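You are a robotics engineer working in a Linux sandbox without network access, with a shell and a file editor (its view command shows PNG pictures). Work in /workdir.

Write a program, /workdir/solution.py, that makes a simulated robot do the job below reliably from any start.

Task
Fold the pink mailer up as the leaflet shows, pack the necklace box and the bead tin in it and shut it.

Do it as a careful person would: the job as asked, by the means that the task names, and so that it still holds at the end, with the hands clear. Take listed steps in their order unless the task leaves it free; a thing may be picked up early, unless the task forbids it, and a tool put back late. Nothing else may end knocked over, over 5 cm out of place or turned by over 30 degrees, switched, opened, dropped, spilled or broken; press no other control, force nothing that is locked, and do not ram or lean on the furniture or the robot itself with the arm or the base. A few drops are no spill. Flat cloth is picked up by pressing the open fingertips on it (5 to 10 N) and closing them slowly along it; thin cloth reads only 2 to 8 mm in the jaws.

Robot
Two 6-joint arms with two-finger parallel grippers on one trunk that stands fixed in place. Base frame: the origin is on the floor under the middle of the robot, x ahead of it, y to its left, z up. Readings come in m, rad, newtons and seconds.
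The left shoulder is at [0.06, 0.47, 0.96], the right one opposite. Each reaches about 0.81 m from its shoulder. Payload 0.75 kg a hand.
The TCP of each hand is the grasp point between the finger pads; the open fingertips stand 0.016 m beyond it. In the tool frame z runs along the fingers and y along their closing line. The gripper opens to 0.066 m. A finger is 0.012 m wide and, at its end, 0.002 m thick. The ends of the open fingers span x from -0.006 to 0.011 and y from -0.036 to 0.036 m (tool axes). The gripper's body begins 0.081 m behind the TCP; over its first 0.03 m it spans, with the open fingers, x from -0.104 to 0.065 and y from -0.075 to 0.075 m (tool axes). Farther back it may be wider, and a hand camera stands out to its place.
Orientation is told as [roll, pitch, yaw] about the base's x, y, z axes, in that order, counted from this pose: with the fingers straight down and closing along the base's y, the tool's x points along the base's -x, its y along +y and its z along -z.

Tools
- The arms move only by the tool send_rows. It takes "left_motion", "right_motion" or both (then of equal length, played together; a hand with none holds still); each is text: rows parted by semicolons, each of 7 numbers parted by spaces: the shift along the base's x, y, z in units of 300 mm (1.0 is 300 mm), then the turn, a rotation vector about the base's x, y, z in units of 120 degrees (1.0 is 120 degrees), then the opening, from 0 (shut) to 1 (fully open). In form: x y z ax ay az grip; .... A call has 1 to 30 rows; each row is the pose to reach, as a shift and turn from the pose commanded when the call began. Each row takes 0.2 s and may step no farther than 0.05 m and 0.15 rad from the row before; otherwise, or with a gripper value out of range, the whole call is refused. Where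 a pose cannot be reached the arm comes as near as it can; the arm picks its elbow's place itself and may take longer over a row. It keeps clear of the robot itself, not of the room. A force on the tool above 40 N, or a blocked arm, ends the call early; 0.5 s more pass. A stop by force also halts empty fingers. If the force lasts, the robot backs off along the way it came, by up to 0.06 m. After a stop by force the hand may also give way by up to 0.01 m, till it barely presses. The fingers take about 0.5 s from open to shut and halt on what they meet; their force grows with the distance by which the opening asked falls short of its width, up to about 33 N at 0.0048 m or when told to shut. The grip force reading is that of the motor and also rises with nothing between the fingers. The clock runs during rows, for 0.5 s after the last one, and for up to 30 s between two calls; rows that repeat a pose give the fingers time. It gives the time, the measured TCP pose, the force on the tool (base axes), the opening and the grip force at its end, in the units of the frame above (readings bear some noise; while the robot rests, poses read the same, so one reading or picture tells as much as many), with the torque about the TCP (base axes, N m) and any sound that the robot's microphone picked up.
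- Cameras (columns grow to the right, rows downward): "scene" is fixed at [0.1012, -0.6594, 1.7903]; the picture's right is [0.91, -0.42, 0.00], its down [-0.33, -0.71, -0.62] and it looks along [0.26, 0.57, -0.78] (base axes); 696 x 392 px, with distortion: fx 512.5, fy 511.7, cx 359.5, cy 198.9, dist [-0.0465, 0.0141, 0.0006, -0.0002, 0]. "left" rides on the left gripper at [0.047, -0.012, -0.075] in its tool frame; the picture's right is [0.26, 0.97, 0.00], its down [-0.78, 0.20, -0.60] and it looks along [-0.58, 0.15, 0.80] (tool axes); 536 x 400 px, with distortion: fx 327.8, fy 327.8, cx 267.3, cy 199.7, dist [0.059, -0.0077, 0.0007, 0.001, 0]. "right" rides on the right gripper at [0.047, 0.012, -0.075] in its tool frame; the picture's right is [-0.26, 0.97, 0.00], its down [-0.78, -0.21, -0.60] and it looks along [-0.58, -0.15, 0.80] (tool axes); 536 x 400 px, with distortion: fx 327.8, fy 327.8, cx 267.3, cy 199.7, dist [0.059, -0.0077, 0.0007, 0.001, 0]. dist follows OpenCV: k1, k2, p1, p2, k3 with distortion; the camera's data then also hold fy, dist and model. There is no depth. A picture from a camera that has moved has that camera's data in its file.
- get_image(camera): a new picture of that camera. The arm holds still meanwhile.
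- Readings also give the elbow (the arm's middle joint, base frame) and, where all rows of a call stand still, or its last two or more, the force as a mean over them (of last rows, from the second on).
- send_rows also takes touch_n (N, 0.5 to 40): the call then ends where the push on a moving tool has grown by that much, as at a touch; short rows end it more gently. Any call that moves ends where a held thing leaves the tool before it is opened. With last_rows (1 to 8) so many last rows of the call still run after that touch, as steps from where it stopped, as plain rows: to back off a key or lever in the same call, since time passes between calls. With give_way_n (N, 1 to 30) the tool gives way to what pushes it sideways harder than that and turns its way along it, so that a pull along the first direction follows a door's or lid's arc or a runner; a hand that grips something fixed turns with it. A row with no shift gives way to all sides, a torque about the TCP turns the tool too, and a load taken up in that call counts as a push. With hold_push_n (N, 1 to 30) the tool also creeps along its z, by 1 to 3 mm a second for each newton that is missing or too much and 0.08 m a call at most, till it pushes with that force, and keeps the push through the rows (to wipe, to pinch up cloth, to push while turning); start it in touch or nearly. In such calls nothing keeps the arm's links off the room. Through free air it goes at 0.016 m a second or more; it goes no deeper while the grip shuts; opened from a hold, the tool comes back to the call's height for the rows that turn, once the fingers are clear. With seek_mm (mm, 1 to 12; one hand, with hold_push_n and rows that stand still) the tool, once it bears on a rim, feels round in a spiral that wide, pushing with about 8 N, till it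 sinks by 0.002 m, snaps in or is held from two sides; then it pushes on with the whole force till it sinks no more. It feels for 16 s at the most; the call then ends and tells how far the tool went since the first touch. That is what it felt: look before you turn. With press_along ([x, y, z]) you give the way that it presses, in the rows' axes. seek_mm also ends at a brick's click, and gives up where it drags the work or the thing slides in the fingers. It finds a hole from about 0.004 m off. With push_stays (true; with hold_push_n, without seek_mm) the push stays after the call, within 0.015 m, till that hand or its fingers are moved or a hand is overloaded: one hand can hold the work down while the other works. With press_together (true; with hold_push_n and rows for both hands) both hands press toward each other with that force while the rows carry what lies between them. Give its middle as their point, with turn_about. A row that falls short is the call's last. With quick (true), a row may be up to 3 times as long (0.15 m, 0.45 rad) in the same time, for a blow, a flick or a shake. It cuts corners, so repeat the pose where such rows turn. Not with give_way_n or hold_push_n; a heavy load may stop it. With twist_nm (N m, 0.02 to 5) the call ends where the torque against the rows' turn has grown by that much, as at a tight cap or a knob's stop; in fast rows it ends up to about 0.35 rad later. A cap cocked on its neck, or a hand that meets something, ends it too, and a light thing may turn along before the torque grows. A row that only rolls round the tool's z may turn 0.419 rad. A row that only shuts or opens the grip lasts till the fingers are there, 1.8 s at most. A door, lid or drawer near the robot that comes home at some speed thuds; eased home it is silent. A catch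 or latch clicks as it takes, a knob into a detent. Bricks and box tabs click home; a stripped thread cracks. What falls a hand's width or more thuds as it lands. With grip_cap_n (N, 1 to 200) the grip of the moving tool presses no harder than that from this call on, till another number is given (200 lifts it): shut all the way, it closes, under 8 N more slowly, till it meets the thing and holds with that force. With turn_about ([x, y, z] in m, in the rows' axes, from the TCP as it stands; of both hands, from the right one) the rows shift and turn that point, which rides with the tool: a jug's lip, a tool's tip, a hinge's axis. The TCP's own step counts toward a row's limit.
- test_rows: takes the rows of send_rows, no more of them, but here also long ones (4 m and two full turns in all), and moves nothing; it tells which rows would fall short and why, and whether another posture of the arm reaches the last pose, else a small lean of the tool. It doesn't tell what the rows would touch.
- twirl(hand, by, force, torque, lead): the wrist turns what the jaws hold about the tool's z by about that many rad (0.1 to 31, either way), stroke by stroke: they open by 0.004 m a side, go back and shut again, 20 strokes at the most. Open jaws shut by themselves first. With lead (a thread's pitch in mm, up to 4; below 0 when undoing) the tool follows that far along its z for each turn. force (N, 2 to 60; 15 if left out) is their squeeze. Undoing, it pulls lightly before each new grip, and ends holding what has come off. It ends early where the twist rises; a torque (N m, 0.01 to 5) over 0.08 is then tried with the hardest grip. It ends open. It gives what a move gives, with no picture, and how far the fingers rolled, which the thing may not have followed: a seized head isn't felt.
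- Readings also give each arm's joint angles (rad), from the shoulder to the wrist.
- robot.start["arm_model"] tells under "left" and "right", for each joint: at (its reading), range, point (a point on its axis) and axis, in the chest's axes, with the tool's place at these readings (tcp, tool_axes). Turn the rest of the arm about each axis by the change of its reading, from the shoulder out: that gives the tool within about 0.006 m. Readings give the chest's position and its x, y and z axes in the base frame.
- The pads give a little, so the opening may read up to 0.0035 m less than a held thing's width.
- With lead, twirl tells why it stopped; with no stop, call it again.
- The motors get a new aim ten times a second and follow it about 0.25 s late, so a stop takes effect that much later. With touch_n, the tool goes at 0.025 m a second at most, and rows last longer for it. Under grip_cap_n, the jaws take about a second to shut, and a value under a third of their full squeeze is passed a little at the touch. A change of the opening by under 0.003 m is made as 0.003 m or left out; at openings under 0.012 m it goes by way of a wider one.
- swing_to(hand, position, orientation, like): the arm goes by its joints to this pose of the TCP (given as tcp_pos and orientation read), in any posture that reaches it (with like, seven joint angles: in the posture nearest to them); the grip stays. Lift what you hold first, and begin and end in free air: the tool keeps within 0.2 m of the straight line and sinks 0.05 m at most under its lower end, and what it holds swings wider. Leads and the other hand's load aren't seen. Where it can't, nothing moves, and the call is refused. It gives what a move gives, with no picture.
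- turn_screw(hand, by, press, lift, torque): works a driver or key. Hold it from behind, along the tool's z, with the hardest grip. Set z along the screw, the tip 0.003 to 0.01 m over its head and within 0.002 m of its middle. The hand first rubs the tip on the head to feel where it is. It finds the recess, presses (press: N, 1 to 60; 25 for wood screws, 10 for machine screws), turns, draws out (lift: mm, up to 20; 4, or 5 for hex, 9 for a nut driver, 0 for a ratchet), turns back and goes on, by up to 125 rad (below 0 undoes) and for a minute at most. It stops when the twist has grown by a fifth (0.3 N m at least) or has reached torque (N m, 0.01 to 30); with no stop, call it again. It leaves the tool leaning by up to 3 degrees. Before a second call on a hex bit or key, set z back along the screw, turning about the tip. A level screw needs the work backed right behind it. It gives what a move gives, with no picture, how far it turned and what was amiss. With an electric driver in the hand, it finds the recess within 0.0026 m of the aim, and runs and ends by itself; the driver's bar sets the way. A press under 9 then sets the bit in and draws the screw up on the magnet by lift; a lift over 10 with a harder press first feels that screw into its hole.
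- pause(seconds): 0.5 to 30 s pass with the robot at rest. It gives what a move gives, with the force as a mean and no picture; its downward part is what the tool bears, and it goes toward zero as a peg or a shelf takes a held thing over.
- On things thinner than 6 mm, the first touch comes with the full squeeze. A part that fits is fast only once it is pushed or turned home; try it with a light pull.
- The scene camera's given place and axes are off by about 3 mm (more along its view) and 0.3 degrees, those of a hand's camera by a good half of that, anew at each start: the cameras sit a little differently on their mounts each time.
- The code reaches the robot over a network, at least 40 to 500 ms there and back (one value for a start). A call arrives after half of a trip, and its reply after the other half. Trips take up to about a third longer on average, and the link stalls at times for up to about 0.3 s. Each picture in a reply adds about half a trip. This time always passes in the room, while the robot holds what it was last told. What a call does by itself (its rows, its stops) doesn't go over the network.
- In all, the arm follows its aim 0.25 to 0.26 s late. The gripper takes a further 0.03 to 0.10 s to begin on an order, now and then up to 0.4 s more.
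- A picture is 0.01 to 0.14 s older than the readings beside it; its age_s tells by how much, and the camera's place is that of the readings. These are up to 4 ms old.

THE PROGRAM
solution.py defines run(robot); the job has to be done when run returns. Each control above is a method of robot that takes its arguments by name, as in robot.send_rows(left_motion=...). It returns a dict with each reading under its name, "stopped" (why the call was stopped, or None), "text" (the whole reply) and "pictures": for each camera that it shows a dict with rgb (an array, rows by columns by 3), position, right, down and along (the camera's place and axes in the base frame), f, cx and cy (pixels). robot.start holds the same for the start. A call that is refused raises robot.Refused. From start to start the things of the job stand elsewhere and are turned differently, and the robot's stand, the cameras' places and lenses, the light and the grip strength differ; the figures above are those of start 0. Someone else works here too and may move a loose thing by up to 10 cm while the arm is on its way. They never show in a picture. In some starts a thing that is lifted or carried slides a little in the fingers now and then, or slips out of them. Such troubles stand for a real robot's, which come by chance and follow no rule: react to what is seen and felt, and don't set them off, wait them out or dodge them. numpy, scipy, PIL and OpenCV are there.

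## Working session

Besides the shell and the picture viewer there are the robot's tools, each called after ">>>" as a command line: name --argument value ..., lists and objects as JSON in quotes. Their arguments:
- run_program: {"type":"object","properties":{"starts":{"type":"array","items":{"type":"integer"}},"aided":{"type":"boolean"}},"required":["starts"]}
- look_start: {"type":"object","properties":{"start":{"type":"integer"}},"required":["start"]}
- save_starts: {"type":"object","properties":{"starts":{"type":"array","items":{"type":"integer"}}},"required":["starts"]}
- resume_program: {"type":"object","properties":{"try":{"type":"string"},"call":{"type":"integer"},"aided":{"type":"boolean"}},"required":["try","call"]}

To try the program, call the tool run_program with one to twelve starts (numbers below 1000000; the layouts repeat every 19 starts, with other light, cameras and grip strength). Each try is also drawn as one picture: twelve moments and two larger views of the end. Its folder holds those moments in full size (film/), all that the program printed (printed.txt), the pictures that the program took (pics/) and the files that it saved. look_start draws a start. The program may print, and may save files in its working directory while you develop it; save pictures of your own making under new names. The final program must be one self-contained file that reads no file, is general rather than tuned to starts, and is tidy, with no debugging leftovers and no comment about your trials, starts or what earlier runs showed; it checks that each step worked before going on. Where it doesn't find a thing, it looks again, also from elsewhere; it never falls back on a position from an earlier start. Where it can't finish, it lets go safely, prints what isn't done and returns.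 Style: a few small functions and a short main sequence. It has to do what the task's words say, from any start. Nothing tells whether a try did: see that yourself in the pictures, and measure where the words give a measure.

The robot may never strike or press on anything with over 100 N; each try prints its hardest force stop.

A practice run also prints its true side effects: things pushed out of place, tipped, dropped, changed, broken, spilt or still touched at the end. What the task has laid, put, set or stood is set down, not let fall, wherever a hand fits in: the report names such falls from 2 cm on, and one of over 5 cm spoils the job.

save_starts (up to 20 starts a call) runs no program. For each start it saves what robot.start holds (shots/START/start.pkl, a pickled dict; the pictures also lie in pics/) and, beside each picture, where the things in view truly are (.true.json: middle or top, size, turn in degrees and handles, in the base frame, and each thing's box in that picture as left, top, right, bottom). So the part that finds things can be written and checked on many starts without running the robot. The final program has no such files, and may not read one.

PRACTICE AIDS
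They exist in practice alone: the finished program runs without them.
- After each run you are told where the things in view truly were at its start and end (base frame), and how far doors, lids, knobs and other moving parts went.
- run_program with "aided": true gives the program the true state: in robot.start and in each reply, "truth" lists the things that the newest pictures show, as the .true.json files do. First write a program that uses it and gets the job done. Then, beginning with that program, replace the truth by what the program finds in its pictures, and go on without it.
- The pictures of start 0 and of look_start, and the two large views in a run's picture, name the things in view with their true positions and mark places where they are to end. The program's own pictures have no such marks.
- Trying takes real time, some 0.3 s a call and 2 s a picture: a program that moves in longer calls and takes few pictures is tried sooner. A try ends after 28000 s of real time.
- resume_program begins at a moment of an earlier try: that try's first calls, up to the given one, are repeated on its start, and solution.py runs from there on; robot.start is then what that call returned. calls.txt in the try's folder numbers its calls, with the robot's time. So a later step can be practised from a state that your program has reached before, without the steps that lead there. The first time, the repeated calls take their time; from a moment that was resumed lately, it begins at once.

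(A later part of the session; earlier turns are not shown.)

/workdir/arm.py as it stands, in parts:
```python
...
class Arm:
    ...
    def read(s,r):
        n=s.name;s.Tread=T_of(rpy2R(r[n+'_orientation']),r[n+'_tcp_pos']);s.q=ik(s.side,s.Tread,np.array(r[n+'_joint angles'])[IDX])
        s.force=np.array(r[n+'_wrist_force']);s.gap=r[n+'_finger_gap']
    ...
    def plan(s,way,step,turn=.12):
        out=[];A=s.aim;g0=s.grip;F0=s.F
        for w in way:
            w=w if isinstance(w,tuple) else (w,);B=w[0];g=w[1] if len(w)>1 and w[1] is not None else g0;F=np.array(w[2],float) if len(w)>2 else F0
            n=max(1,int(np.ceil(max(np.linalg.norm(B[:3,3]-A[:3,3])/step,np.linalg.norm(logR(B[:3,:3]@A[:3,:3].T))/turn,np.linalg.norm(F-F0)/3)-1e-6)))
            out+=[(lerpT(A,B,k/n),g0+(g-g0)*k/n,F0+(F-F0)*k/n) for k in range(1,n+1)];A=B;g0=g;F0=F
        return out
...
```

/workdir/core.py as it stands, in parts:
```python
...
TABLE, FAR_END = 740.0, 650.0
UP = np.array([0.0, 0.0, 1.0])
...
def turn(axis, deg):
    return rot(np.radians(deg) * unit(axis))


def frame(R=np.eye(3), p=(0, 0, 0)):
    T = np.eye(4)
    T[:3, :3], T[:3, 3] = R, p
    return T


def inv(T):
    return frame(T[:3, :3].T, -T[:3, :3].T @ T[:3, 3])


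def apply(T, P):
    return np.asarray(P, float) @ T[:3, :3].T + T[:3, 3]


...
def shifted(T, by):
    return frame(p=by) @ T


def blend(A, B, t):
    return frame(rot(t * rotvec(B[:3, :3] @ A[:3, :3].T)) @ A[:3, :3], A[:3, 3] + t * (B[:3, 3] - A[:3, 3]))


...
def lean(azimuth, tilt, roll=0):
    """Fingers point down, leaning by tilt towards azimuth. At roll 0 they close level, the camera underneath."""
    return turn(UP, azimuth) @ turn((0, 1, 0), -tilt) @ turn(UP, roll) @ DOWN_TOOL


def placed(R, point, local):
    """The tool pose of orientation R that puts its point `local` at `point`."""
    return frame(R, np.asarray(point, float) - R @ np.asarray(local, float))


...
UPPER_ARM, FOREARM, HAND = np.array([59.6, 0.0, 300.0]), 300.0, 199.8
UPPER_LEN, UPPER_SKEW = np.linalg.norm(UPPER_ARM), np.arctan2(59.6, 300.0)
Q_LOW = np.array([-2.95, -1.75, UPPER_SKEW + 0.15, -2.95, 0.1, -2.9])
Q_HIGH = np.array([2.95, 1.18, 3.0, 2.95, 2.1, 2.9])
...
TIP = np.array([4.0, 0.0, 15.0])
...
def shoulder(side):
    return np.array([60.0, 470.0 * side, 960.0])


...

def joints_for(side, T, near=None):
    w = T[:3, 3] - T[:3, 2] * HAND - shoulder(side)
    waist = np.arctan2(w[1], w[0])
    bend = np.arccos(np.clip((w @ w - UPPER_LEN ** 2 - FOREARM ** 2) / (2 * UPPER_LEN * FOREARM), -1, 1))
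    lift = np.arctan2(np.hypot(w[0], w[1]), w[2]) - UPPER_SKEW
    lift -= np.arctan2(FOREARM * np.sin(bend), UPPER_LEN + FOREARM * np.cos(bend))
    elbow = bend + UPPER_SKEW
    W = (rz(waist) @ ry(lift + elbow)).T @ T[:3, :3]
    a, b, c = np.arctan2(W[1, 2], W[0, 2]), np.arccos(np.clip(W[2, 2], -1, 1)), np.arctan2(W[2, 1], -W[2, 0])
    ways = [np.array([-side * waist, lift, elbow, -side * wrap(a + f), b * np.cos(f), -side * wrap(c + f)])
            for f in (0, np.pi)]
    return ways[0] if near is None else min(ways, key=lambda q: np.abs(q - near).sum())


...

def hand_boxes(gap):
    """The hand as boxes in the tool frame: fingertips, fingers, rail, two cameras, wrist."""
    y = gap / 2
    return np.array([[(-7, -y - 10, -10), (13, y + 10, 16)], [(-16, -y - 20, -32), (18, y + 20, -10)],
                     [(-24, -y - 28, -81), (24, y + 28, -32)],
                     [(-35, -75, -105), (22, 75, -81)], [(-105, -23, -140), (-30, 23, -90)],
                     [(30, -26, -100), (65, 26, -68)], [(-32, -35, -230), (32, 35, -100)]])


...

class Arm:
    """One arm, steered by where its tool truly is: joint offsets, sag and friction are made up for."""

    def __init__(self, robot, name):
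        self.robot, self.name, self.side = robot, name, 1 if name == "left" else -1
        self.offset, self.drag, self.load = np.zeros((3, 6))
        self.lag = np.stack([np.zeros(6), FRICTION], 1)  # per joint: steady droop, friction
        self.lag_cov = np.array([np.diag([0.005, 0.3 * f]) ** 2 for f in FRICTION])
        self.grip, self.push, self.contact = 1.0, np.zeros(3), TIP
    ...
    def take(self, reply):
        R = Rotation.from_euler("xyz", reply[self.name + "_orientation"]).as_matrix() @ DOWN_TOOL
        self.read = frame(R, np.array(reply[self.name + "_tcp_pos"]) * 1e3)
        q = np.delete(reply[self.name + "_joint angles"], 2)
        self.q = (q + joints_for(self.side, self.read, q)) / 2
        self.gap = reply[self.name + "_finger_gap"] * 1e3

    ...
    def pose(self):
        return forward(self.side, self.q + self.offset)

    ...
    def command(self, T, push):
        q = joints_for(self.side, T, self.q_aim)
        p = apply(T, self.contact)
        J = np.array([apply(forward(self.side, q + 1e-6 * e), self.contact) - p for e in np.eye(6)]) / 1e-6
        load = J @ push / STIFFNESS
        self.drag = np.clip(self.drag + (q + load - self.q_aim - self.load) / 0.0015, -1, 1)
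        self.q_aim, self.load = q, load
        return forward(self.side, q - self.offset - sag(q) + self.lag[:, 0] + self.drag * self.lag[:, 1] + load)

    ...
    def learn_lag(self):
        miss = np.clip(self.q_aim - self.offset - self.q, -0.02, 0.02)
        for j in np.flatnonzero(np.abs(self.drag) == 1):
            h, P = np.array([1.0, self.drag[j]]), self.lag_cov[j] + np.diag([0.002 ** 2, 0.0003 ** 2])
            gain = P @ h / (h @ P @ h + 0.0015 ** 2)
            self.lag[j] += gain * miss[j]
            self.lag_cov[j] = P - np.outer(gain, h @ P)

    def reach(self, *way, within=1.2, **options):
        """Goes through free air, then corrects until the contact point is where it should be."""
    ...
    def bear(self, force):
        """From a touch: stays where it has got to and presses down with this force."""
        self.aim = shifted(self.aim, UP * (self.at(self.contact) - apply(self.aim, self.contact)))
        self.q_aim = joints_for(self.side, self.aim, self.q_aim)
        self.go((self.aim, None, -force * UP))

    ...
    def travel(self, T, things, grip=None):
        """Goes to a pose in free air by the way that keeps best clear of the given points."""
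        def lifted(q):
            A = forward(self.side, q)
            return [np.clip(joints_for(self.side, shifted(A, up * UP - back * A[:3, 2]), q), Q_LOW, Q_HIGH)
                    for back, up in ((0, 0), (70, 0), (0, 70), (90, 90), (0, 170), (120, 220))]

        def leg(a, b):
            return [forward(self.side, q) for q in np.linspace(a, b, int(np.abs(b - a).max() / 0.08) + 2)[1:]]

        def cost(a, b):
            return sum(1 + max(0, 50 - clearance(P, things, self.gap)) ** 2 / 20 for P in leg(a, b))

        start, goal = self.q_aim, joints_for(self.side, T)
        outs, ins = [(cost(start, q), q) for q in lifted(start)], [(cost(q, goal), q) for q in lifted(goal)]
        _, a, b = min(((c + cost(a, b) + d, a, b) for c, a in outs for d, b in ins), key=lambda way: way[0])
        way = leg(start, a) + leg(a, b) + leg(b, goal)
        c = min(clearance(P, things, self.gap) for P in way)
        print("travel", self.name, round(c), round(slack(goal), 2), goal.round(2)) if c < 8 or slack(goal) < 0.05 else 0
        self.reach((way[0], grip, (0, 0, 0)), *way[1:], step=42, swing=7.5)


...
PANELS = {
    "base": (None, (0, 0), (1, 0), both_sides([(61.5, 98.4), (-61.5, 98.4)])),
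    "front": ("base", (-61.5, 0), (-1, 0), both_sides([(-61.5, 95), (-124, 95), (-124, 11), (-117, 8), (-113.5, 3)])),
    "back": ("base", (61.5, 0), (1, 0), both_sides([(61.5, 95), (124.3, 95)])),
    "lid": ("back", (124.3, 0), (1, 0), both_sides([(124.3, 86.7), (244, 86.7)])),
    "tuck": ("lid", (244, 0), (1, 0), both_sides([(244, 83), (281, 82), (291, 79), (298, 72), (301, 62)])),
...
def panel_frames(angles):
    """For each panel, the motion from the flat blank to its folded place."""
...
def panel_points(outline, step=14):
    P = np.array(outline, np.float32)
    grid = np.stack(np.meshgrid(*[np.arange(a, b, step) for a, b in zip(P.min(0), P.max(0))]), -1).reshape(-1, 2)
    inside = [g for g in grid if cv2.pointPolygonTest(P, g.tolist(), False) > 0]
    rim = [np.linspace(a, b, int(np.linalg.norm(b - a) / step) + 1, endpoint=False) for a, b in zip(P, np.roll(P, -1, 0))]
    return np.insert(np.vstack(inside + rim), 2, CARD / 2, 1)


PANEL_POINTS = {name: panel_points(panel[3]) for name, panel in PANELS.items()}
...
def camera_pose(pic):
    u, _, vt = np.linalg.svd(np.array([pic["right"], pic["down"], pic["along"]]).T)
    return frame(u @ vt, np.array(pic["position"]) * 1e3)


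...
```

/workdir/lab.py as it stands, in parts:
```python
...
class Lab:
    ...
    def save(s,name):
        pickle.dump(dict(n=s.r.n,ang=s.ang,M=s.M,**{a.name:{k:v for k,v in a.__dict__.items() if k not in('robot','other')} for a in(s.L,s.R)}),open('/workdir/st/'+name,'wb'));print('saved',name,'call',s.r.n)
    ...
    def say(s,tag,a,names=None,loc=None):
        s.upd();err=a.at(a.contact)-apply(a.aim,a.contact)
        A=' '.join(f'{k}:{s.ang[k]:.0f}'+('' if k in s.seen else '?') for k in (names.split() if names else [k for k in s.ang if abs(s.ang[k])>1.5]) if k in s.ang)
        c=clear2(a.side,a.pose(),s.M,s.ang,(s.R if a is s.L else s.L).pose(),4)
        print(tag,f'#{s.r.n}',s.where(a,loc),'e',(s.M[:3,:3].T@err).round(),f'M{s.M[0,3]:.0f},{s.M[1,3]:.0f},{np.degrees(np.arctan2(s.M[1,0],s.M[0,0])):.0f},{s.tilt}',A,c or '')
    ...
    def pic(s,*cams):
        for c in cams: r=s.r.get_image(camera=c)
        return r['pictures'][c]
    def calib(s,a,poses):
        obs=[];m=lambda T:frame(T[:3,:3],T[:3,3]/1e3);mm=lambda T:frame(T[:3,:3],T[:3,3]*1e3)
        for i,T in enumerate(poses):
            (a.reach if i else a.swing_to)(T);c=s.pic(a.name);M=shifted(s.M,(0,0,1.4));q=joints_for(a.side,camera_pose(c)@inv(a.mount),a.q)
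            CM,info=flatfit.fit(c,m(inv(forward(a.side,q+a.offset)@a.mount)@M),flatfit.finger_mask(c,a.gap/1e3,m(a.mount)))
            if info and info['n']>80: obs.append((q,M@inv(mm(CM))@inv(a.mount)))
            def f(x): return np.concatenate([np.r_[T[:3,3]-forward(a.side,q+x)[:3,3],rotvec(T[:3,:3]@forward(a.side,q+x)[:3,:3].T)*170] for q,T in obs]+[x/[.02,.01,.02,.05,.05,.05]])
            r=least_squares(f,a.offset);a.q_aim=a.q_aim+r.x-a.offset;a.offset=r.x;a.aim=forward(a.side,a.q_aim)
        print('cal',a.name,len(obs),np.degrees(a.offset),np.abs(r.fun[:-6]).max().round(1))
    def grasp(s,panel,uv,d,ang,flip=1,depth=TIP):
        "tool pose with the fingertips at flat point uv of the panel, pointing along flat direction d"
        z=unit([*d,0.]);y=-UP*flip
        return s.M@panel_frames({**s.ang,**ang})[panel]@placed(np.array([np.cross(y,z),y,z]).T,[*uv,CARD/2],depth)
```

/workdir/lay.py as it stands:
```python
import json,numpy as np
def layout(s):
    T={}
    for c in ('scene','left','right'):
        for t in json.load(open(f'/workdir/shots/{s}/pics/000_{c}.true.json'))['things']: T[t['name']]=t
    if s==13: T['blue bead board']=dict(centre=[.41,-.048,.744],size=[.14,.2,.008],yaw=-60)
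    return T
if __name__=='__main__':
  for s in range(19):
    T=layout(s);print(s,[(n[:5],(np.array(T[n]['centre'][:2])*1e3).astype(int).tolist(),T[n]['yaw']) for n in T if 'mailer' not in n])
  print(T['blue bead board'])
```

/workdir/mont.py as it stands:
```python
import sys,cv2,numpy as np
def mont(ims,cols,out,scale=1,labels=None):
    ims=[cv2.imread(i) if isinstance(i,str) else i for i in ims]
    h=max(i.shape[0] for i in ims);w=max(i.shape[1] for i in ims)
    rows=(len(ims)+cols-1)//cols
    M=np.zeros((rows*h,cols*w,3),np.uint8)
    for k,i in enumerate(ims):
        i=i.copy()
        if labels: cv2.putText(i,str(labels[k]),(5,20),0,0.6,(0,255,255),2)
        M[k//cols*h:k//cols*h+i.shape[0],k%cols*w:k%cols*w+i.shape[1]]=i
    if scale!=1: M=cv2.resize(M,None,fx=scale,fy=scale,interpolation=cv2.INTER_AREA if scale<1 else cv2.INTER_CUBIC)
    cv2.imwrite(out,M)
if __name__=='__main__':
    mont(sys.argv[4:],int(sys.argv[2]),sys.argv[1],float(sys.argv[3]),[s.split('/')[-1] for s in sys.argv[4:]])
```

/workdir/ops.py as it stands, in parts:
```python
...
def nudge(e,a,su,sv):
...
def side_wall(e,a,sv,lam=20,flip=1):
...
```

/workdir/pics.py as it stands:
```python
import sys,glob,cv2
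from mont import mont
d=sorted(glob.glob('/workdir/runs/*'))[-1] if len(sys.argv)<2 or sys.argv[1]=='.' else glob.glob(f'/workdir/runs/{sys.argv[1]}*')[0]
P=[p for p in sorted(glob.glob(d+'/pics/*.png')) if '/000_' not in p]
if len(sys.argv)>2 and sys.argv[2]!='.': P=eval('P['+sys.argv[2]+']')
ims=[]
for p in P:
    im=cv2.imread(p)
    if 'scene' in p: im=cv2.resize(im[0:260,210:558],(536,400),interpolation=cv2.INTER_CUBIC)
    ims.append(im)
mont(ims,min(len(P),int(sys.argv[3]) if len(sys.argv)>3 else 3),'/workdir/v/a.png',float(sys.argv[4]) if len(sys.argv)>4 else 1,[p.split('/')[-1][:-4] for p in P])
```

```bash
cd /workdir && python3 - <<'EOF'
import re
s=open('core.py').read()
a=s.index('def joints_for');b=s.index('def sag')
s=s[:a]+'''def joints_for(side, T):
    """The joint angles for a pose, or for a stack of poses. Out of reach, the elbow angle turns negative."""
    x, y, z = np.moveaxis(T[..., :3, 3] - T[..., :3, 2] * HAND - shoulder(side), -1, 0)
    waist = np.arctan2(y, x)
    c = (x * x + y * y + z * z - UPPER_LEN ** 2 - FOREARM ** 2) / (2 * UPPER_LEN * FOREARM)
    bend = np.arccos(np.clip(c, -1, 1))
    lift = np.arctan2(np.hypot(x, y), z) - np.arctan2(FOREARM * np.sin(bend), UPPER_LEN + FOREARM * np.cos(bend))
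    fore = Rotation.from_euler("ZY", np.stack([waist, lift + bend], -1).reshape(-1, 2)).inv().as_matrix()
    W = fore.reshape(T[..., :3, :3].shape) @ T[..., :3, :3]
    return np.stack([-side * waist, lift - UPPER_SKEW, bend + UPPER_SKEW - 5 * np.maximum(c - 1, 0),
                     -side * np.arctan2(W[..., 1, 2], W[..., 0, 2]), np.arccos(np.clip(W[..., 2, 2], -1, 1)),
                     -side * np.arctan2(W[..., 2, 1], -W[..., 2, 0])], -1)


def slack(q):
    return np.minimum(q - Q_LOW, Q_HIGH - q).min(-1)


'''+s[b:]
s=s.replace('''        self.q = (q + joints_for(self.side, self.read, q)) / 2
''','''        fine = joints_for(self.side, self.read)
        self.q = (q + fine) / 2 if np.abs(fine - q).max() < 0.01 else q
''').replace('joints_for(self.side, T, self.q_aim)','joints_for(self.side, T)').replace('joints_for(self.side, self.aim, self.q_aim)','joints_for(self.side, self.aim)').replace('up * UP - back * A[:3, 2]), q)','up * UP - back * A[:3, 2]))')
a=s.index('def hand_boxes');b=s.index('class Arm')
s=s[:a]+'''# Behind the fingers the hand is made of boxes (tool frame): rail, two cameras, wrist.
BODY = np.array([[(-35, -75, -105), (22, 75, -81)], [(-105, -23, -140), (-30, 23, -90)],
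                 [(30, -26, -100), (65, 26, -68)], [(-32, -35, -230), (32, 35, -100)]])


def hand_points(T, gap, n=2):
    fingers = [[(-1 - 0.37 * k, -gap / 2 - 2 - 0.46 * k, 15 - k), (9 + 0.21 * k, gap / 2 + 2 + 0.46 * k, 15 - k)]
               for k in (0, 30, 57)]
    grid = np.stack(np.meshgrid(*[np.linspace(0, 1, n)] * 3), -1).reshape(-1, 3)
    P = np.concatenate([low + grid * (high - low) for low, high in np.concatenate([BODY, fingers])])
    return P @ np.swapaxes(T[..., :3, :3], -1, -2) + T[..., None, :3, 3]


def seen_from(T, P):
    return ((P - T[..., None, :3, 3]) @ T[..., :3, :3]).astype(np.float32)


def finger_room(T, things, gap):
    """How far the tapering fingers keep from the points."""
    x, y, z = np.moveaxis(seen_from(T, things), -1, 0)
    k = np.clip(15 - z, 0, 57)
    return np.max([np.abs(y) - gap / 2 - 2 - 0.46 * k, x - 9 - 0.21 * k, -1 - 0.37 * k - x, z - 15, -81 - z], 0).min(-1)


def body_room(T, things):
    """How far the rest of the hand keeps from the points, the table, the robot's stand and the leaflet."""
    P = np.moveaxis(seen_from(T, things), -1, 0)
    d = [np.max([np.maximum(a - p, p - b) for p, a, b in zip(P, *box.tolist())], 0).min(-1) for box in BODY]
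    x, _, z = np.moveaxis(hand_points(T, 0)[..., :32, :], -1, 0)
    return np.min(d + [np.min([z - TABLE, np.maximum(x - 178, z - 839), np.maximum(FAR_END - x, z - 1010)], 0).min(-1)], 0)


def clearance(T, things, gap):
    return np.minimum(np.minimum(finger_room(T, things, gap), body_room(T, things)), T[..., 2, 3] - TABLE - 15)


'''+s[b:]
open('core.py','w').write(s)
s=open('lab.py').read().replace('joints_for(a.side,camera_pose(c)@inv(a.mount),a.q)','joints_for(a.side,camera_pose(c)@inv(a.mount))');open('lab.py','w').write(s)
EOF
cat >> ops.py <<'EOF'
LEANS=np.array([lean(az,t,r-az) for t in(12,24,34,44,54) for az in range(-180,180,15) for r in range(-180,180,20)])
def placed_all(Rs,p,loc):
    T=np.tile(np.eye(4),(len(Rs),1,1));T[:,:3,:3]=Rs;T[:,:3,3]=p-Rs@loc;return T
def cheapest(side,options,costs):
    "one pose of each set, such that costs and joint travel add up to least"
    keep=[np.argsort(c)[:250] for c in costs];Q=[joints_for(side,T[k]) for T,k in zip(options,keep)];total=costs[0][keep[0]];back=[]
    for a,b,c,k in zip(Q,Q[1:],costs[1:],keep[1:]):
        D=total[:,None]+10*((a[:,None]-b)**2).sum(-1);back.append(D.argmin(0));total=D.min(0)+c[k]
    pick=[total.argmin()]
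    for b in back[::-1]: pick.insert(0,b[pick[0]])
    return [T[k[i]] for T,k,i in zip(options,keep,pick)],total.min()
def ear_way(side,M,ang,su,sv,ts,extra=np.zeros((0,3))):
    name=('bear' if su>0 else 'fear')+('L' if sv>0 else 'R');options=[];costs=[]
    for t in ts:
        F=panel_frames({**ang,name:t});E=M@F[name];n=E[:3,2]
        rest=np.vstack([apply(M@F[k],PANEL_POINTS[k]) for k in PANELS if k!=name]+[extra]);p=apply(E,(su*116,sv*135,0));rest=rest[rest[:,2]>TABLE+20]
        own=apply(E,np.insert(np.linspace((su*121.1,sv*95),(su*121.1,sv*127),9).tolist()+np.linspace((su*121.1,sv*127),(su*106,sv*152),9).tolist()+[(su*u,sv*v) for u in(100,104,108,112) for v in (126,131,136,141)],2,0,1))
        Rs=M[:3,:3]@LEANS;Rs=Rs[Rs[:,:,2]@n>-.1];T=placed_all(Rs,p,np.array((4,0,-3.)));T=T[slack(joints_for(side,T))>0]
        for _ in range(5): T[:,:3,3]+=np.minimum(finger_room(T,own,0),0)[:,None]*n
        s=slack(joints_for(side,T));b=body_room(T,rest);f=finger_room(T,rest,0)
        options.append(T);costs.append(np.maximum(0,.3-s)**2*300+np.maximum(0,25-b)**2/40+np.maximum(0,8-f)**2/8+2*(1-T[:,:3,2]@n))
    return cheapest(side,options,costs)
def decode(T):
    z=T[:3,2];az=np.degrees(np.arctan2(z[1],z[0]));t=np.degrees(np.arccos(-z[2]));R=lean(az,t).T@T[:3,:3];return round(az),round(t),round(-np.degrees(np.arctan2(R[1,0],R[0,0])))
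EOF
cat > t.py <<'EOF'
from ops import *
import time
for side,sv,ms in((-1,-1,((300,130,11),(290,200,8),(275,240,4))),(1,1,((400,126,-5),(420,220,-5),(430,290,-5)))):
  for m in ms:
    M=frame(turn(UP,m[2]),(m[0],m[1],740))
    ang=dict(front=88,back=88,outerL=90,topL=82,innerL=98,fearL=90,bearL=90) if side<0 else dict(front=86,back=86)
    ex=hand_points(M@placed(turn((0,1,0),-24)@lean(-90,0,90),(0,95,10),TIP),8,4) if side<0 else np.zeros((0,3))
    for su in(-1,1):
        t0=time.time();way,c=ear_way(side,M,ang,su,sv,(5,35,65,95,125,150),ex);ang[('bear' if su>0 else 'fear')+('L' if sv>0 else 'R')]=87
        print(m,su,round(c,1),[(decode(inv(M)@T),round(float(slack(joints_for(side,T))),2)) for T in way],round(time.time()-t0,1))
EOF
python3 t.py
```

```text
(300, 130, 11) -1 9.8 [((75, 24, 85), 0.32), ((75, 24, 85), 0.36), ((75, 24, 85), 0.42), ((75, 24, 85), 0.46), ((75, 24, 85), 0.47), ((75, 24, 85), 0.44)] 0.7
(300, 130, 11) 1 33.1 [((90, 54, -30), 0.32), ((90, 54, -30), 0.37), ((75, 54, -55), 0.43), ((60, 54, -80), 0.25), ((60, 54, -80), 0.2), ((60, 54, -80), 0.16)] 0.5
(290, 200, 8) -1 11.8 [((90, 24, 90), 0.48), ((90, 24, 90), 0.45), ((90, 24, 90), 0.39), ((90, 24, 90), 0.32), ((90, 24, 90), 0.25), ((90, 34, 70), 0.28)] 0.5
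(290, 200, 8) 1 42.5 [((90, 54, -30), 0.24), ((90, 54, -30), 0.29), ((75, 54, -55), 0.28), ((75, 54, -75), 0.25), ((75, 54, -95), 0.22), ((75, 54, -95), 0.22)] 0.3
(275, 240, 4) -1 22.9 [((90, 12, 110), 0.29), ((105, 24, 75), 0.33), ((90, 24, 90), 0.3), ((90, 34, 90), 0.29), ((90, 34, 90), 0.22), ((90, 34, 90), 0.17)] 0.4
(275, 240, 4) 1 60.1 [((90, 54, -130), 0.22), ((90, 54, -130), 0.27), ((90, 54, -150), 0.28), ((90, 54, -170), 0.26), ((90, 54, 170), 0.2), ((75, 54, 165), 0.09)] 0.2
(400, 126, -5) -1 6.2 [((-75, 54, -125), 0.54), ((-75, 54, -125), 0.6), ((-75, 54, -125), 0.67), ((-75, 54, -125), 0.67), ((-75, 54, -125), 0.67), ((-75, 54, -125), 0.67)] 0.4
(400, 126, -5) 1 19.7 [((-90, 54, 10), 0.43), ((-90, 54, 10), 0.48), ((-75, 54, 15), 0.59), ((-60, 54, 20), 0.59), ((-60, 54, 20), 0.58), ((-60, 54, 20), 0.55)] 0.4
(420, 220, -5) -1 6.2 [((-75, 54, -125), 0.61), ((-75, 54, -125), 0.68), ((-75, 54, -125), 0.67), ((-75, 54, -125), 0.66), ((-75, 54, -125), 0.66), ((-75, 54, -125), 0.67)] 0.4
(420, 220, -5) 1 18.8 [((-90, 54, 10), 0.39), ((-90, 54, 10), 0.45), ((-75, 54, 15), 0.57), ((-60, 54, 20), 0.65), ((-60, 54, 20), 0.64), ((-60, 54, 20), 0.64)] 0.4
(430, 290, -5) -1 6.1 [((-75, 54, -85), 0.67), ((-75, 54, -85), 0.65), ((-75, 54, -85), 0.64), ((-75, 54, -85), 0.63), ((-90, 54, -90), 0.58), ((-90, 54, -90), 0.6)] 0.4
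(430, 290, -5) 1 18.4 [((-90, 54, 10), 0.35), ((-90, 54, 10), 0.4), ((-75, 54, 15), 0.53), ((-60, 54, 20), 0.63), ((-60, 54, 20), 0.64), ((-60, 54, 20), 0.63)] 0.3
```

```bash
cd /workdir && python3 - <<'EOF'
s=open('ops.py').read()
a=s.index('def ear_way');b=s.index('def decode')
s=s[:a]+'''def ear_way(side,M,ang,su,sv,ts,extra=np.zeros((0,3))):
    name=('bear' if su>0 else 'fear')+('L' if sv>0 else 'R');options=[];costs=[];face=panel_points(PANELS[name][3],5)*(1,1,0);face=face[face[:,0]*su>92]
    for t in ts:
        F=panel_frames({**ang,name:t});E=M@F[name];n=E[:3,2]
        rest=np.vstack([apply(M@F[k],PANEL_POINTS[k]) for k in PANELS if k!=name]+[extra]);rest=rest[rest[:,2]>TABLE+20]
        Rs=M[:3,:3]@LEANS;Rs=Rs[Rs[:,:,2]@n>-.1];T=placed_all(Rs,apply(E,(su*101,sv*136,0)),TIP);T=T[slack(joints_for(side,T))>0]
        for _ in range(6): T[:,:3,3]+=np.minimum(finger_room(T,apply(E,face),0)-1,0)[:,None]*n
        s=slack(joints_for(side,T));b=body_room(T,rest);f=finger_room(T,rest,0)
        options.append(T);costs.append(np.maximum(0,.3-s)**2*300+np.maximum(0,25-b)**2/40+np.maximum(0,8-f)**2/8+2*(1-T[:,:3,2]@n))
    return cheapest(side,options,costs)
def ear3(e,a,su,sv,peak=150):
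    a.contact=TIP;name=('bear' if su>0 else 'fear')+('L' if sv>0 else 'R');w=name+' back front';t0=e.ang[name]-14
    way,c=ear_way(a.side,e.M,e.ang,su,sv,np.linspace(t0,peak,9),hand_points(a.other.pose(),a.other.gap,4));print(round(c),[decode(inv(e.M)@T) for T in way[::4]])
    e.travel(a,way[0]@frame(p=(0,0,-45)),0);a.reach(way[0])
    a.go(*way[1:5],step=8);e.say('mid',a,w);a.learn_lag()
    a.go(*way[5:],step=8);e.pic('scene');e.say('peak',a,w)
    e.r.pause(seconds=10);a.go(*way[-2:2:-1],way[3]@frame(p=(0,0,-50)),step=10);e.pic('scene');e.say('rest',a,w)
def carry(e,a,x,y,yaw):
    M=e.M;goal=frame(turn(UP,yaw),(x,y,TABLE));A=inv(M)@a.aim
    a.go((a.aim,None,(0,0,0)));a.reach(*[blend(M,goal,t)@A for t in np.linspace(.1,1,10)],step=12,swing=3);a.bear(4);e.pic('scene');e.say('carried',a)
'''+s[b:]
open('ops.py','w').write(s)
EOF
cat > solution.py <<'EOF'
import sys;sys.path.insert(0,'/workdir')
from ops import *
def run(robot):
    e=Lab(robot,'f0');L,R=e.L,e.R
    e.travel(R,shifted(R.aim,(-50,-150,80)))
    carry(e,L,300,140,12)
    for su in(-1,1): nudge(e,R,su,-1);ear3(e,R,su,-1,150)
    e.save('f1')
    print([(lam,fl,slack(joints_for(-1,np.array([e.pose((0,-v,z),turn((0,1,0),-l)@lean(90,t,90*fl)) for v,z,t,l in ((235,0,18,0),(214,9,38,0),(150,40,38,0),(64,80,16,lam),(60,40,0,lam),(95,10,0,lam))]))).round(2)*10) for lam in(24,32) for fl in(1,-1)])
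EOF
```

```text
(no output)
```

>>> resume_program --try "043_start10" --call 257 --aided true

```text
start 10: the program ran to its end; ended at 668 s after 60 calls; force stops 0; side effects: order box left side is still touched; order box left inner is still touched; picture: runs/045_start10/film.png
truly, at the start (base frame, m): pink mailer middle [0.315, 0.112, 0.741], turned -89.0 degrees; necklace box middle [0.33, -0.316, 0.758], turned 129.0 degrees; pink mailer inside top [0.319, 0.112, 0.743], turned -89.0 degrees; bead tin middle [0.415, -0.257, 0.757], turned -55.0 degrees; pink mailer front wall middle [0.222, 0.11, 0.741], turned to 0.0 degrees (shut 90.0, open 0.0); pink mailer right outer wall middle [0.317, -0.018, 0.741], turned to 0.0 degrees (shut 90.0, open 0.0); pink mailer right front ear middle [0.226, -0.012, 0.741], turned to -0.0 degrees (shut 90.0, open 0.0); pink mailer right wall top middle [0.318, -0.052, 0.741], turned to 0.0 degrees (shut 90.0, open 0.0); pink mailer right inner wall middle [0.319, -0.087, 0.741], turned to 0.0 degrees (shut 90.0, open 0.0); pink mailer back wall middle [0.408, 0.114, 0.741], turned to -0.0 degrees (shut 90.0, open 0.0); pink mailer right back ear middle [0.409, -0.008, 0.741], turned to 0.0 degrees (shut 90.0, open 0.0); blue bead board middle [0.362, -0.294, 0.744], turned 125.0 degrees; pink mailer left front ear middle [0.22, 0.233, 0.741], turned to -0.0 degrees (shut 90.0, open 0.0); pink mailer left outer wall middle [0.312, 0.242, 0.741], turned to 0.0 degrees (shut 90.0, open 0.0); pink mailer left back ear middle [0.404, 0.237, 0.741], turned to 0.0 degrees (shut 90.0, open 0.0); pink mailer left wall top middle [0.311, 0.277, 0.741], turned to 0.0 degrees (shut 90.0, open 0.0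)
truly, at the end (base frame, m): pink mailer middle [0.296, 0.14, 0.742], turned -79.0 degrees; necklace box middle [0.33, -0.316, 0.758], turned 129.0 degrees; pink mailer inside top [0.3, 0.141, 0.743], turned -79.0 degrees; bead tin middle [0.415, -0.257, 0.757], turned -55.0 degrees; pink mailer left inner wall middle [0.278, 0.23, 0.775], turned to 99.6 degrees (shut 90.0, open 0.0); pink mailer left outer wall middle [0.276, 0.237, 0.773], turned to 89.7 degrees (shut 90.0, open 0.0); pink mailer left wall top middle [0.277, 0.234, 0.805], turned to 80.8 degrees (shut 90.0, open 0.0); pink mailer left back ear middle [0.311, 0.24, 0.772], turned to 89.5 degrees (shut 90.0, open 0.0); pink mailer left front ear middle [0.243, 0.227, 0.772], turned to 89.5 degrees (shut 90.0, open 0.0); pink mailer right lid wing middle [0.382, 0.045, 0.865], turned to -0.6 degrees (shut 90.0, open 0.0); pink mailer right wall top middle [0.328, -0.021, 0.742], turned to 0.3 degrees (shut 90.0, open 0.0); pink mailer right back ear middle [0.349, 0.053, 0.773], turned to 86.8 degrees (shut 90.0, open 0.0); pink mailer right inner wall middle [0.335, -0.055, 0.742], turned to 0.1 degrees (shut 90.0, open 0.0); pink mailer right outer wall middle [0.322, 0.013, 0.742], turned to -0.0 degrees (shut 90.0, open 0.0); pink mailer right front ear middle [0.281, 0.039, 0.772], turned to 87.6 degrees (shut 90.0, open 0.0); pink mailer left lid wing middle [0.338, 0.261, 0.865], turned to 0.0 degrees (shut 90.0, open 0.0)
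truly, parts that move: pink mailer front wall turns from 90 (shut) to 0 (open) degrees: 0 at the start, 0 to 88.4 on the way, 88.4 at the end; pink mailer right outer wall turns from 90 (shut) to 0 (open) degrees: 0 at the start, 0 to 0.2 on the way, -0 at the end; pink mailer right front ear turns from 90 (shut) to 0 (open) degrees: -0 at the start, -4.9 to 147 on the way, 87.6 at the end; pink mailer right wall top turns from 90 (shut) to 0 (open) degrees: 0 at the start, -0.1 to 0.3 on the way, 0.3 at the end; pink mailer right inner wall turns from 90 (shut) to 0 (open) degrees: 0 at the start, 0 to 0.2 on the way, 0.1 at the end; pink mailer back wall turns from 90 (shut) to 0 (open) degrees: -0 at the start, -0 to 88.3 on the way, 88.3 at the end; pink mailer right back ear turns from 90 (shut) to 0 (open) degrees: 0 at the start, -9.8 to 145.6 on the way, 86.8 at the end; pink mailer left front ear turns from 90 (shut) to 0 (open) degrees: -0 at the start, -0 to 89.8 on the way, 89.5 at the end
carried #266 [ 3.2 96.3 18. ] e [-1.  1. -1.] M299,139,12,0 front:88 fearR:-5? back:88 bearR:-10 fearL:90 outerL:90 bearL:90 topL:81 innerL:100 {'cam-platform': 4}
u 15
down #273 [ -11.5 -133.2    5.9] e [ 3. -0. -0.] M298,140,12,0 fearR:-5 front:88 
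shut #274 [ -20.1 -133.     6.1] e [-6.  0. -0.] M298,140,12,0 fearR:38 front:88 
free #276 [   4.3 -178.8   58.5] e [-1. -2. -6.] M299,142,13,0 fearR:17 front:88 
11 [(90, 54, -110), (90, 54, -110), (90, 54, -110)]
mid #286 [ -24.7 -109.6   39.7] e [-1. -1. -2.] M299,142,13,0 fearR:73 back:88 front:88 
peak #288 [-32.8 -64.3  41.2] e [ 4. -1. -1.] M299,142,13,0 fearR:147 back:88 front:88 
rest #291 [ -29.5 -159.7   68.4] e [-0.  0. -3.] M298,141,13,0 fearR:88 back:88 front:88 
u 18.127789555593182
down #301 [  20.6 -130.3    5.8] e [ 2.  2. -0.] M298,141,13,0 bearR:-10 back:88 {'d405-wingR': 0}
shut #302 [  30.2 -133.2    6.6] e [ 5. -2. -0.] M296,140,11,0 bearR:31 back:88 
free #304 [   3.6 -174.1   63.7] e [ 0. -1. -1.] M295,140,11,0 bearR:12 back:88 
38 [(90, 54, -50), (75, 54, -75), (60, 54, -80)]
mid #312 [  28.2 -114.2   38.9] e [ 4. -3. -3.] M295,140,11,0 bearR:70 back:88 front:88? 
peak #314 [ 35.3 -61.4  40.2] e [-2.  1. -1.] M295,140,11,0 bearR:146 back:88 front:88? 
rest #317 [  25.1 -158.3   72.8] e [-5.  3.  2.] M296,140,11,0 bearR:87 back:88? front:88? 
saved f1 call 317
[(24, 1, array([ 0.3,  2.5, -0.7,  4.8,  2.3,  2.9])), (24, -1, array([5.1, 5.1, 5.1, 4.7, 2.2, 2.8])), (32, 1, array([ 0.3,  2.5, -0.7,  4.6,  2.5,  3. ])), (32, -1, array([5.1, 5.1, 5.1, 4.7, 2.5, 3. ]))]
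```

```bash
cd /workdir && cat > solution.py <<'EOF'
import sys;sys.path.insert(0,'/workdir')
from ops import *
def run(robot):
    e=Lab(robot,'f1');L,R=e.L,e.R
    side_wall(e,R,-1,28,-1);e.save('f2')
EOF
```

```text
(no output)
```

>>> resume_program --try "045_start10" --call 317 --aided true

```text
start 10: the program ran to its end; ended at 748 s after 43 calls; force stops 0; side effects: order box right side is still touched; order box right inner is still touched; order box left side is still touched; order box left inner is still touched; picture: runs/046_start10/film.png
truly, at the start (base frame, m): pink mailer middle [0.315, 0.112, 0.741], turned -89.0 degrees; necklace box middle [0.33, -0.316, 0.758], turned 129.0 degrees; pink mailer inside top [0.319, 0.112, 0.743], turned -89.0 degrees; bead tin middle [0.415, -0.257, 0.757], turned -55.0 degrees; pink mailer front wall middle [0.222, 0.11, 0.741], turned to 0.0 degrees (shut 90.0, open 0.0); pink mailer right outer wall middle [0.317, -0.018, 0.741], turned to 0.0 degrees (shut 90.0, open 0.0); pink mailer right front ear middle [0.226, -0.012, 0.741], turned to -0.0 degrees (shut 90.0, open 0.0); pink mailer right wall top middle [0.318, -0.052, 0.741], turned to 0.0 degrees (shut 90.0, open 0.0); pink mailer right inner wall middle [0.319, -0.087, 0.741], turned to 0.0 degrees (shut 90.0, open 0.0); pink mailer back wall middle [0.408, 0.114, 0.741], turned to -0.0 degrees (shut 90.0, open 0.0); pink mailer right back ear middle [0.409, -0.008, 0.741], turned to 0.0 degrees (shut 90.0, open 0.0); blue bead board middle [0.362, -0.294, 0.744], turned 125.0 degrees; pink mailer left front ear middle [0.22, 0.233, 0.741], turned to -0.0 degrees (shut 90.0, open 0.0); pink mailer left outer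 wall middle [0.312, 0.242, 0.741], turned to 0.0 degrees (shut 90.0, open 0.0); pink mailer left back ear middle [0.404, 0.237, 0.741], turned to 0.0 degrees (shut 90.0, open 0.0); pink mailer left wall top middle [0.311, 0.277, 0.741], turned to 0.0 degrees (shut 90.0, open 0.0)
truly, at the end (base frame, m): pink mailer middle [0.297, 0.142, 0.743], turned -78.0 degrees; necklace box middle [0.33, -0.316, 0.758], turned 129.0 degrees; bead tin middle [0.415, -0.257, 0.757], turned -55.0 degrees; pink mailer left inner wall middle [0.277, 0.232, 0.775], turned to 99.4 degrees (shut 90.0, open 0.0); pink mailer left outer wall middle [0.276, 0.238, 0.773], turned to 90.3 degrees (shut 90.0, open 0.0); pink mailer right inner wall middle [0.316, 0.053, 0.777], turned to 99.7 degrees (shut 90.0, open 0.0); pink mailer right outer wall middle [0.318, 0.046, 0.775], turned to 89.7 degrees (shut 90.0, open 0.0); pink mailer right wall top middle [0.317, 0.05, 0.807], turned to 80.7 degrees (shut 90.0, open 0.0); pink mailer left wall top middle [0.277, 0.235, 0.805], turned to 80.9 degrees (shut 90.0, open 0.0); pink mailer left back ear middle [0.311, 0.243, 0.772], turned to 89.8 degrees (shut 90.0, open 0.0); pink mailer left front ear middle [0.243, 0.228, 0.772], turned to 89.8 degrees (shut 90.0, open 0.0); pink mailer right front ear middle [0.283, 0.042, 0.775], turned to 89.5 degrees (shut 90.0, open 0.0); pink mailer right lid wing middle [0.384, 0.049, 0.868], turned to -0.6 degrees (shut 90.0, open 0.0); pink mailer left lid wing middle [0.337, 0.265, 0.865], turned to 0.0 degrees (shut 90.0, open 0.0); pink mailer back wall middle [0.358, 0.156, 0.774], turned to 88.4 degrees (shut 90.0, open 0.0); pink mailer front wall middle [0.236, 0.129, 0.774], turned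 to 88.4 degrees (shut 90.0, open 0.0)
truly, parts that move: pink mailer front wall turns from 90 (shut) to 0 (open) degrees: 0 at the start, 0 to 88.4 on the way, 88.4 at the end; pink mailer right outer wall turns from 90 (shut) to 0 (open) degrees: 0 at the start, 0 to 90.4 on the way, 89.7 at the end; pink mailer right front ear turns from 90 (shut) to 0 (open) degrees: -0 at the start, -4.9 to 147 on the way, 89.5 at the end; pink mailer right wall top turns from 90 (shut) to 0 (open) degrees: 0 at the start, -0.1 to 95.9 on the way, 80.7 at the end; pink mailer right inner wall turns from 90 (shut) to 0 (open) degrees: 0 at the start, 0 to 107.7 on the way, 99.7 at the end; pink mailer back wall turns from 90 (shut) to 0 (open) degrees: -0 at the start, -0 to 88.4 on the way, 88.4 at the end; pink mailer right back ear turns from 90 (shut) to 0 (open) degrees: 0 at the start, -9.8 to 145.6 on the way, 89.5 at the end; pink mailer left front ear turns from 90 (shut) to 0 (open) degrees: -0 at the start, -0 to 89.8 on the way, 89.8 at the end
push #328 [   2.2 -232.1    0.6] e [  2. -10.   2.] M296,140,11,0 outerR:-0 topR:0 innerR:0 fearR:88? bearR:87 front:88 back:88 
ramp #329 [  -0.  -229.8    2.7] e [ 4. -7. -2.] M296,141,12,0 outerR:1 topR:0 innerR:0 fearR:88 bearR:87 front:88? back:88 
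lift #330 [   3.1 -202.1   53.6] e [ 8. -9.  1.] M297,142,12,0 outerR:-0 topR:21 innerR:36 fearR:88 bearR:87 front:88? back:88? 
off #332 [  -5.5 -245.1   44.7] e [ 0.  2. -0.] M297,142,12,0 outerR:-0 topR:6 innerR:18 fearR:88 bearR:87? front:88 back:88 
under #339 [  -2.5 -221.1    8.3] e [ 2. -7. -2.] M298,142,13,0 outerR:-0 topR:6 innerR:18 fearR:88? bearR:87 front:88 back:88 
roll #340 [  -2.  -206.4   35. ] e [ 3. -4.  1.] M298,143,13,0 outerR:3 topR:15 innerR:31 fearR:88? bearR:87 front:88 back:88 
roll #341 [  -0.7 -181.4   64.2] e [ 4. -3. -3.] M298,143,13,0 outerR:15 topR:20 innerR:38 fearR:88 bearR:87 front:88? back:88 
roll #342 [   1.2 -144.    92.7] e [ 1. -1. -2.] M297,142,12,0 outerR:42 topR:20 innerR:38 fearR:88 bearR:87 front:88? back:88? 
roll #343 [  -5.7 -101.9   98.6] e [-6. -2. -4.] M297,142,12,0 outerR:72 topR:17 innerR:32 fearR:88 bearR:88 front:88? back:88? 
roll #344 [ -6.6 -64.8  83.5] e [-6. -4. -7.] M297,142,12,0 outerR:90 topR:28 innerR:42 fearR:90 bearR:90 front:88? back:88? 
roll #345 [ -4.7 -52.   71.8] e [-4.  0. -3.] M297,142,12,0 outerR:90 topR:46 innerR:43 fearR:90 bearR:90 front:88? back:88? 
caged #349 [ -7.  -61.1  32.2] e [-6.  5. -1.] M297,142,12,0 outerR:88 topR:96 innerR:42 fearR:89 bearR:89 front:88 back:88? 
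pinch #352 [ -3.4 -95.8  14.7] e [-1.  0.  6.] M298,143,13,0 outerR:90 topR:72 innerR:108 fearR:90 bearR:90 front:88 back:88 
8.5
!! 359 ['heard: click, click']
seat #359 [  7.5 -96.6  25.7] e [ 8. -1. 18.] M298,144,13,0 outerR:90 topR:80 innerR:100 front:88? back:88 
saved f2 call 360
```

```bash
cd /workdir
cat >> ops.py <<'EOF'
LEANS2=np.array([lean(az,t,r-az) for t in(12,24,34,44,54,66,78) for az in range(-180,180,15) for r in range(-180,180,20)])
def penalty(side,T,things,gap=0,fr=8):
    return np.maximum(0,.3-slack(joints_for(side,T)))**2*300+np.maximum(0,25-body_room(T,things))**2/40+np.maximum(0,fr-finger_room(T,things,gap))**2/8
def others(e,a,ang,skip,low=20):
    F=panel_frames(ang);P=np.vstack([apply(e.M@F[k],PANEL_POINTS[k]) for k in PANELS if k not in skip]+[hand_points(a.other.pose(),a.other.gap,4)]);return P[P[:,2]>TABLE+low]
def push_way(e,a,name,uv,ts):
    options=[];costs=[];face=panel_points(PANELS[name][3],5)*(1,1,0);face=face[np.linalg.norm(face[:,:2]-uv,axis=1)<45]
    for t in ts:
        ang={**e.ang,name:t};E=e.M@panel_frames(ang)[name];n=E[:3,2];rest=others(e,a,ang,[name])
        Rs=e.M[:3,:3]@LEANS2;Rs=Rs[Rs[:,:,2]@n>-.1];T=placed_all(Rs,apply(E,(*uv,0)),TIP);T=T[slack(joints_for(a.side,T))>0]
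        for _ in range(6): T[:,:3,3]+=np.minimum(finger_room(T,apply(E,face),0)-1,0)[:,None]*n
        options.append(T);costs.append(penalty(a.side,T,rest)+np.maximum(0,15-body_room(T,apply(E,PANEL_POINTS[name])))**2/40+2*(1-T[:,:3,2]@n))
    return cheapest(a.side,options,costs)
def wing(e,a,sv,peak=160):
    a.contact=TIP;name='wing'+('L' if sv>0 else 'R');w=name+' lid tuck back';t0=e.ang[name]-16
    way,c=push_way(e,a,name,(160,sv*120),np.linspace(t0,peak,11));print(round(c),[decode(inv(e.M)@T) for T in way[::2]])
    e.travel(a,way[0]@frame(p=(0,0,-45)),0);a.reach(way[0])
    for k in(1,3,5,7,9): a.go(*way[k:k+2],step=8);e.say(k,a,w);a.learn_lag()
    e.pic('scene');e.say('peak',a,w)
    e.r.pause(seconds=10);a.go(*way[-2:3:-1],way[4]@frame(p=(0,0,-50)),step=10);e.pic('scene');e.say('rest',a,w)
def unpinch(e,a):
    a.go((a.aim,.4,(0,0,0)));a.go(a.aim@frame(p=(0,0,-75)))
def flap(e,a,peak=150):
    a.contact=TIP;w='tuck lid back wingL';best=[]
    def G(t,diag,fl,back=0):
        d=np.array((-np.sin(np.radians(diag)),-np.cos(np.radians(diag))));return e.grasp('tuck',np.array((278,68))-back*d,d,{'tuck':t,'lid':l0},fl)
    l0=e.ang['lid'];ts=np.linspace(0,peak,6)
    for diag in(0,15,30,45):
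        for fl in(1,-1):
            T=np.array([G(t,diag,fl) for t in ts]);q=joints_for(a.side,T)
            best.append((float(round(penalty(a.side,T,others(e,a,e.ang,['tuck','lid','wingL'])).max()+10*(np.diff(q,axis=0)**2).sum())),diag,fl))
    print(sorted(best));_,diag,fl=min(best)
    way=[G(t,diag,fl) for t in np.linspace(0,peak,16)]
    e.travel(a,G(0,diag,fl,60),.6);a.reach(way[0]);a.go((a.aim,0));e.say('shut',a,w);print(a.gap)
    for k in(1,6,11): a.go(*way[k:k+5]);e.pic('scene');e.say(k,a,w)
    e.r.pause(seconds=10);a.go(*way[-2:9:-1]);a.go((a.aim,.5));a.go(a.aim@frame(p=(0,0,-70)));e.pic('scene');e.say('rest',a,w)
EOF
cat > solution.py <<'EOF'
import sys;sys.path.insert(0,'/workdir')
from ops import *
def run(robot):
    e=Lab(robot,'f2');L,R=e.L,e.R
    R.bear(4);unpinch(e,L);e.pic('scene');e.say('free',L)
    flap(e,L);e.save('g1')
    wing(e,L,1);e.save('g2')
EOF
```

```text
(no output)
```

>>> resume_program --try "046_start10" --call 360 --aided true

```text
start 10: the program ran to its end; ended at 842 s after 42 calls; force stops 1, the hardest at 40 N; side effects: order box is still touched; order box right side is still touched; order box right inner is still touched; picture: runs/047_start10/film.png
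truly, at the start (base frame, m): pink mailer middle [0.315, 0.112, 0.741], turned -89.0 degrees; necklace box middle [0.33, -0.316, 0.758], turned 129.0 degrees; pink mailer inside top [0.319, 0.112, 0.743], turned -89.0 degrees; bead tin middle [0.415, -0.257, 0.757], turned -55.0 degrees; pink mailer front wall middle [0.222, 0.11, 0.741], turned to 0.0 degrees (shut 90.0, open 0.0); pink mailer right outer wall middle [0.317, -0.018, 0.741], turned to 0.0 degrees (shut 90.0, open 0.0); pink mailer right front ear middle [0.226, -0.012, 0.741], turned to -0.0 degrees (shut 90.0, open 0.0); pink mailer right wall top middle [0.318, -0.052, 0.741], turned to 0.0 degrees (shut 90.0, open 0.0); pink mailer right inner wall middle [0.319, -0.087, 0.741], turned to 0.0 degrees (shut 90.0, open 0.0); pink mailer back wall middle [0.408, 0.114, 0.741], turned to -0.0 degrees (shut 90.0, open 0.0); pink mailer right back ear middle [0.409, -0.008, 0.741], turned to 0.0 degrees (shut 90.0, open 0.0); blue bead board middle [0.362, -0.294, 0.744], turned 125.0 degrees; pink mailer left front ear middle [0.22, 0.233, 0.741], turned to -0.0 degrees (shut 90.0, open 0.0); pink mailer left outer wall middle [0.312, 0.242, 0.741], turned to 0.0 degrees (shut 90.0, open 0.0); pink mailer left back ear middle [0.404, 0.237, 0.741], turned to 0.0 degrees (shut 90.0, open 0.0); pink mailer left wall top middle [0.311, 0.277, 0.741], turned to 0.0 degrees (shut 90.0, open 0.0)
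truly, at the end (base frame, m): pink mailer middle [0.292, 0.136, 0.75], turned -77.0 degrees; necklace box middle [0.33, -0.316, 0.758], turned 129.0 degrees; bead tin middle [0.415, -0.257, 0.757], turned -55.0 degrees; pink mailer right inner wall middle [0.313, 0.046, 0.782], turned to 87.7 degrees (shut 90.0, open 0.0); pink mailer right outer wall middle [0.315, 0.04, 0.782], turned to 89.6 degrees (shut 90.0, open 0.0); pink mailer right front ear middle [0.281, 0.035, 0.781], turned to 89.5 degrees (shut 90.0, open 0.0); pink mailer right wall top middle [0.314, 0.043, 0.814], turned to 92.8 degrees (shut 90.0, open 0.0); pink mailer left lid wing middle [0.311, 0.238, 0.875], turned to 69.6 degrees (shut 90.0, open 0.0); pink mailer left wall top middle [0.27, 0.229, 0.814], turned to 81.0 degrees (shut 90.0, open 0.0); pink mailer front wall middle [0.232, 0.122, 0.782], turned to 89.5 degrees (shut 90.0, open 0.0); pink mailer back wall middle [0.352, 0.15, 0.782], turned to 89.4 degrees (shut 90.0, open 0.0); pink mailer right lid wing middle [0.38, 0.043, 0.874], turned to -0.6 degrees (shut 90.0, open 0.0); pink mailer left outer wall middle [0.269, 0.232, 0.782], turned to 89.6 degrees (shut 90.0, open 0.0); pink mailer left inner wall middle [0.271, 0.225, 0.783], turned to 98.2 degrees (shut 90.0, open 0.0); pink mailer left front ear middle [0.237, 0.22, 0.781], turned to 89.5 degrees (shut 90.0, open 0.0); pink mailer lid middle [0.355, 0.151, 0.873], turned to -1.0 degrees (shut 90.0, open 0.0)
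truly, parts that move: pink mailer front wall turns from 90 (shut) to 0 (open) degrees: 0 at the start, 0 to 89.5 on the way, 89.5 at the end; pink mailer right outer wall turns from 90 (shut) to 0 (open) degrees: 0 at the start, 0 to 90.4 on the way, 89.6 at the end; pink mailer right front ear turns from 90 (shut) to 0 (open) degrees: -0 at the start, -0 to 90 on the way, 89.5 at the end; pink mailer right wall top turns from 90 (shut) to 0 (open) degrees: 0 at the start, 0 to 95.9 on the way, 92.8 at the end; pink mailer right inner wall turns from 90 (shut) to 0 (open) degrees: 0 at the start, 0 to 107.7 on the way, 87.7 at the end; pink mailer back wall turns from 90 (shut) to 0 (open) degrees: -0 at the start, -0 to 91.2 on the way, 89.4 at the end; pink mailer right back ear turns from 90 (shut) to 0 (open) degrees: 0 at the start, 0 to 90 on the way, 89.5 at the end; pink mailer left front ear turns from 90 (shut) to 0 (open) degrees: -0 at the start, -0 to 89.8 on the way, 89.5 at the end
free #365 [-23.6  90.4  88.3] e [ 0. -2.  1.] M296,141,12,0 front:88? outerR:90 fearR:90 topR:81 innerR:100 back:88? bearR:90 fearL:90 outerL:90 bearL:90 topL:81 innerL:98 
[(17.0, 0, -1), (30.0, 15, -1), (119.0, 30, -1), (382.0, 0, 1), (384.0, 30, 1), (411.0, 15, 1), (798.0, 45, -1), (884.0, 45, 1)]
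shut #373 [ 69.8  66.7 217.2] e [-1.  0. -1.] M295,141,13,0 tuck:-2 lid:-0 back:89 wingL:0 
2.0
1 #375 [ 41.6  66.2 206.8] e [-2. -1.  0.] M295,141,13,0 tuck:46 lid:-0 back:89 wingL:0 
6 #377 [ 40.   66.8 194.2] e [ 3. -1. 15.] M294,140,13,3 tuck:84 lid:-5 back:87 wingL:-6 
!! 378 ['stopped in row 10 (left hand): the force on the tool passed its limit at 40 N (the readings are from after the stop); the commanded pose is ']
11 #380 [ 43.3  69.6 179.6] e [0. 0. 0.] M292,137,11,2 tuck:103 lid:-3 back:87 wingL:-17 
rest #385 [ 43.3 144.  182.2] e [-2.  4.  3.] M288,136,13,2 tuck:60 lid:-0 back:88 wingL:-6 
saved g1 call 385
11 [(-135, 78, 15), (-135, 78, 15), (-135, 78, 15), (-105, 78, 25), (-90, 78, 30), (-90, 78, 30)]
1 #394 [ 68.  117.  100.8] e [2. 1. 1.] M286,137,15,1 wingL:-1 lid:-0? tuck:60? back:89 
3 #395 [ 56.  111.5 100.8] e [5. 4. 0.] M283,135,16,1 wingL:12 lid:-0? tuck:60? back:91 
5 #396 [ 42.7  95.  101.4] e [3. 1. 0.] M287,131,17,0 wingL:80 lid:4 tuck:60? back:91? 
7 #397 [28.1 73.5 99.9] e [-7. -1. -1.] M291,132,15,0 wingL:122 lid:2 tuck:60? back:91? 
9 #398 [30.4 64.3 97.1] e [-5. -1. -3.] M295,132,13,0 wingL:134 lid:-1 tuck:60? back:90 
peak #399 [30.4 64.3 97.1] e [-5. -1. -3.] M295,132,13,0 wingL:134 lid:-1 tuck:60? back:90 
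rest #402 [ 71.9 145.  110.9] e [ 1. -0. -0.] M292,136,13,0 wingL:70 lid:-1? tuck:60? back:89 
saved g2 call 402
```

```bash
cd /workdir && python3 pics.py . . 3 1
```

```text
(no output)
```

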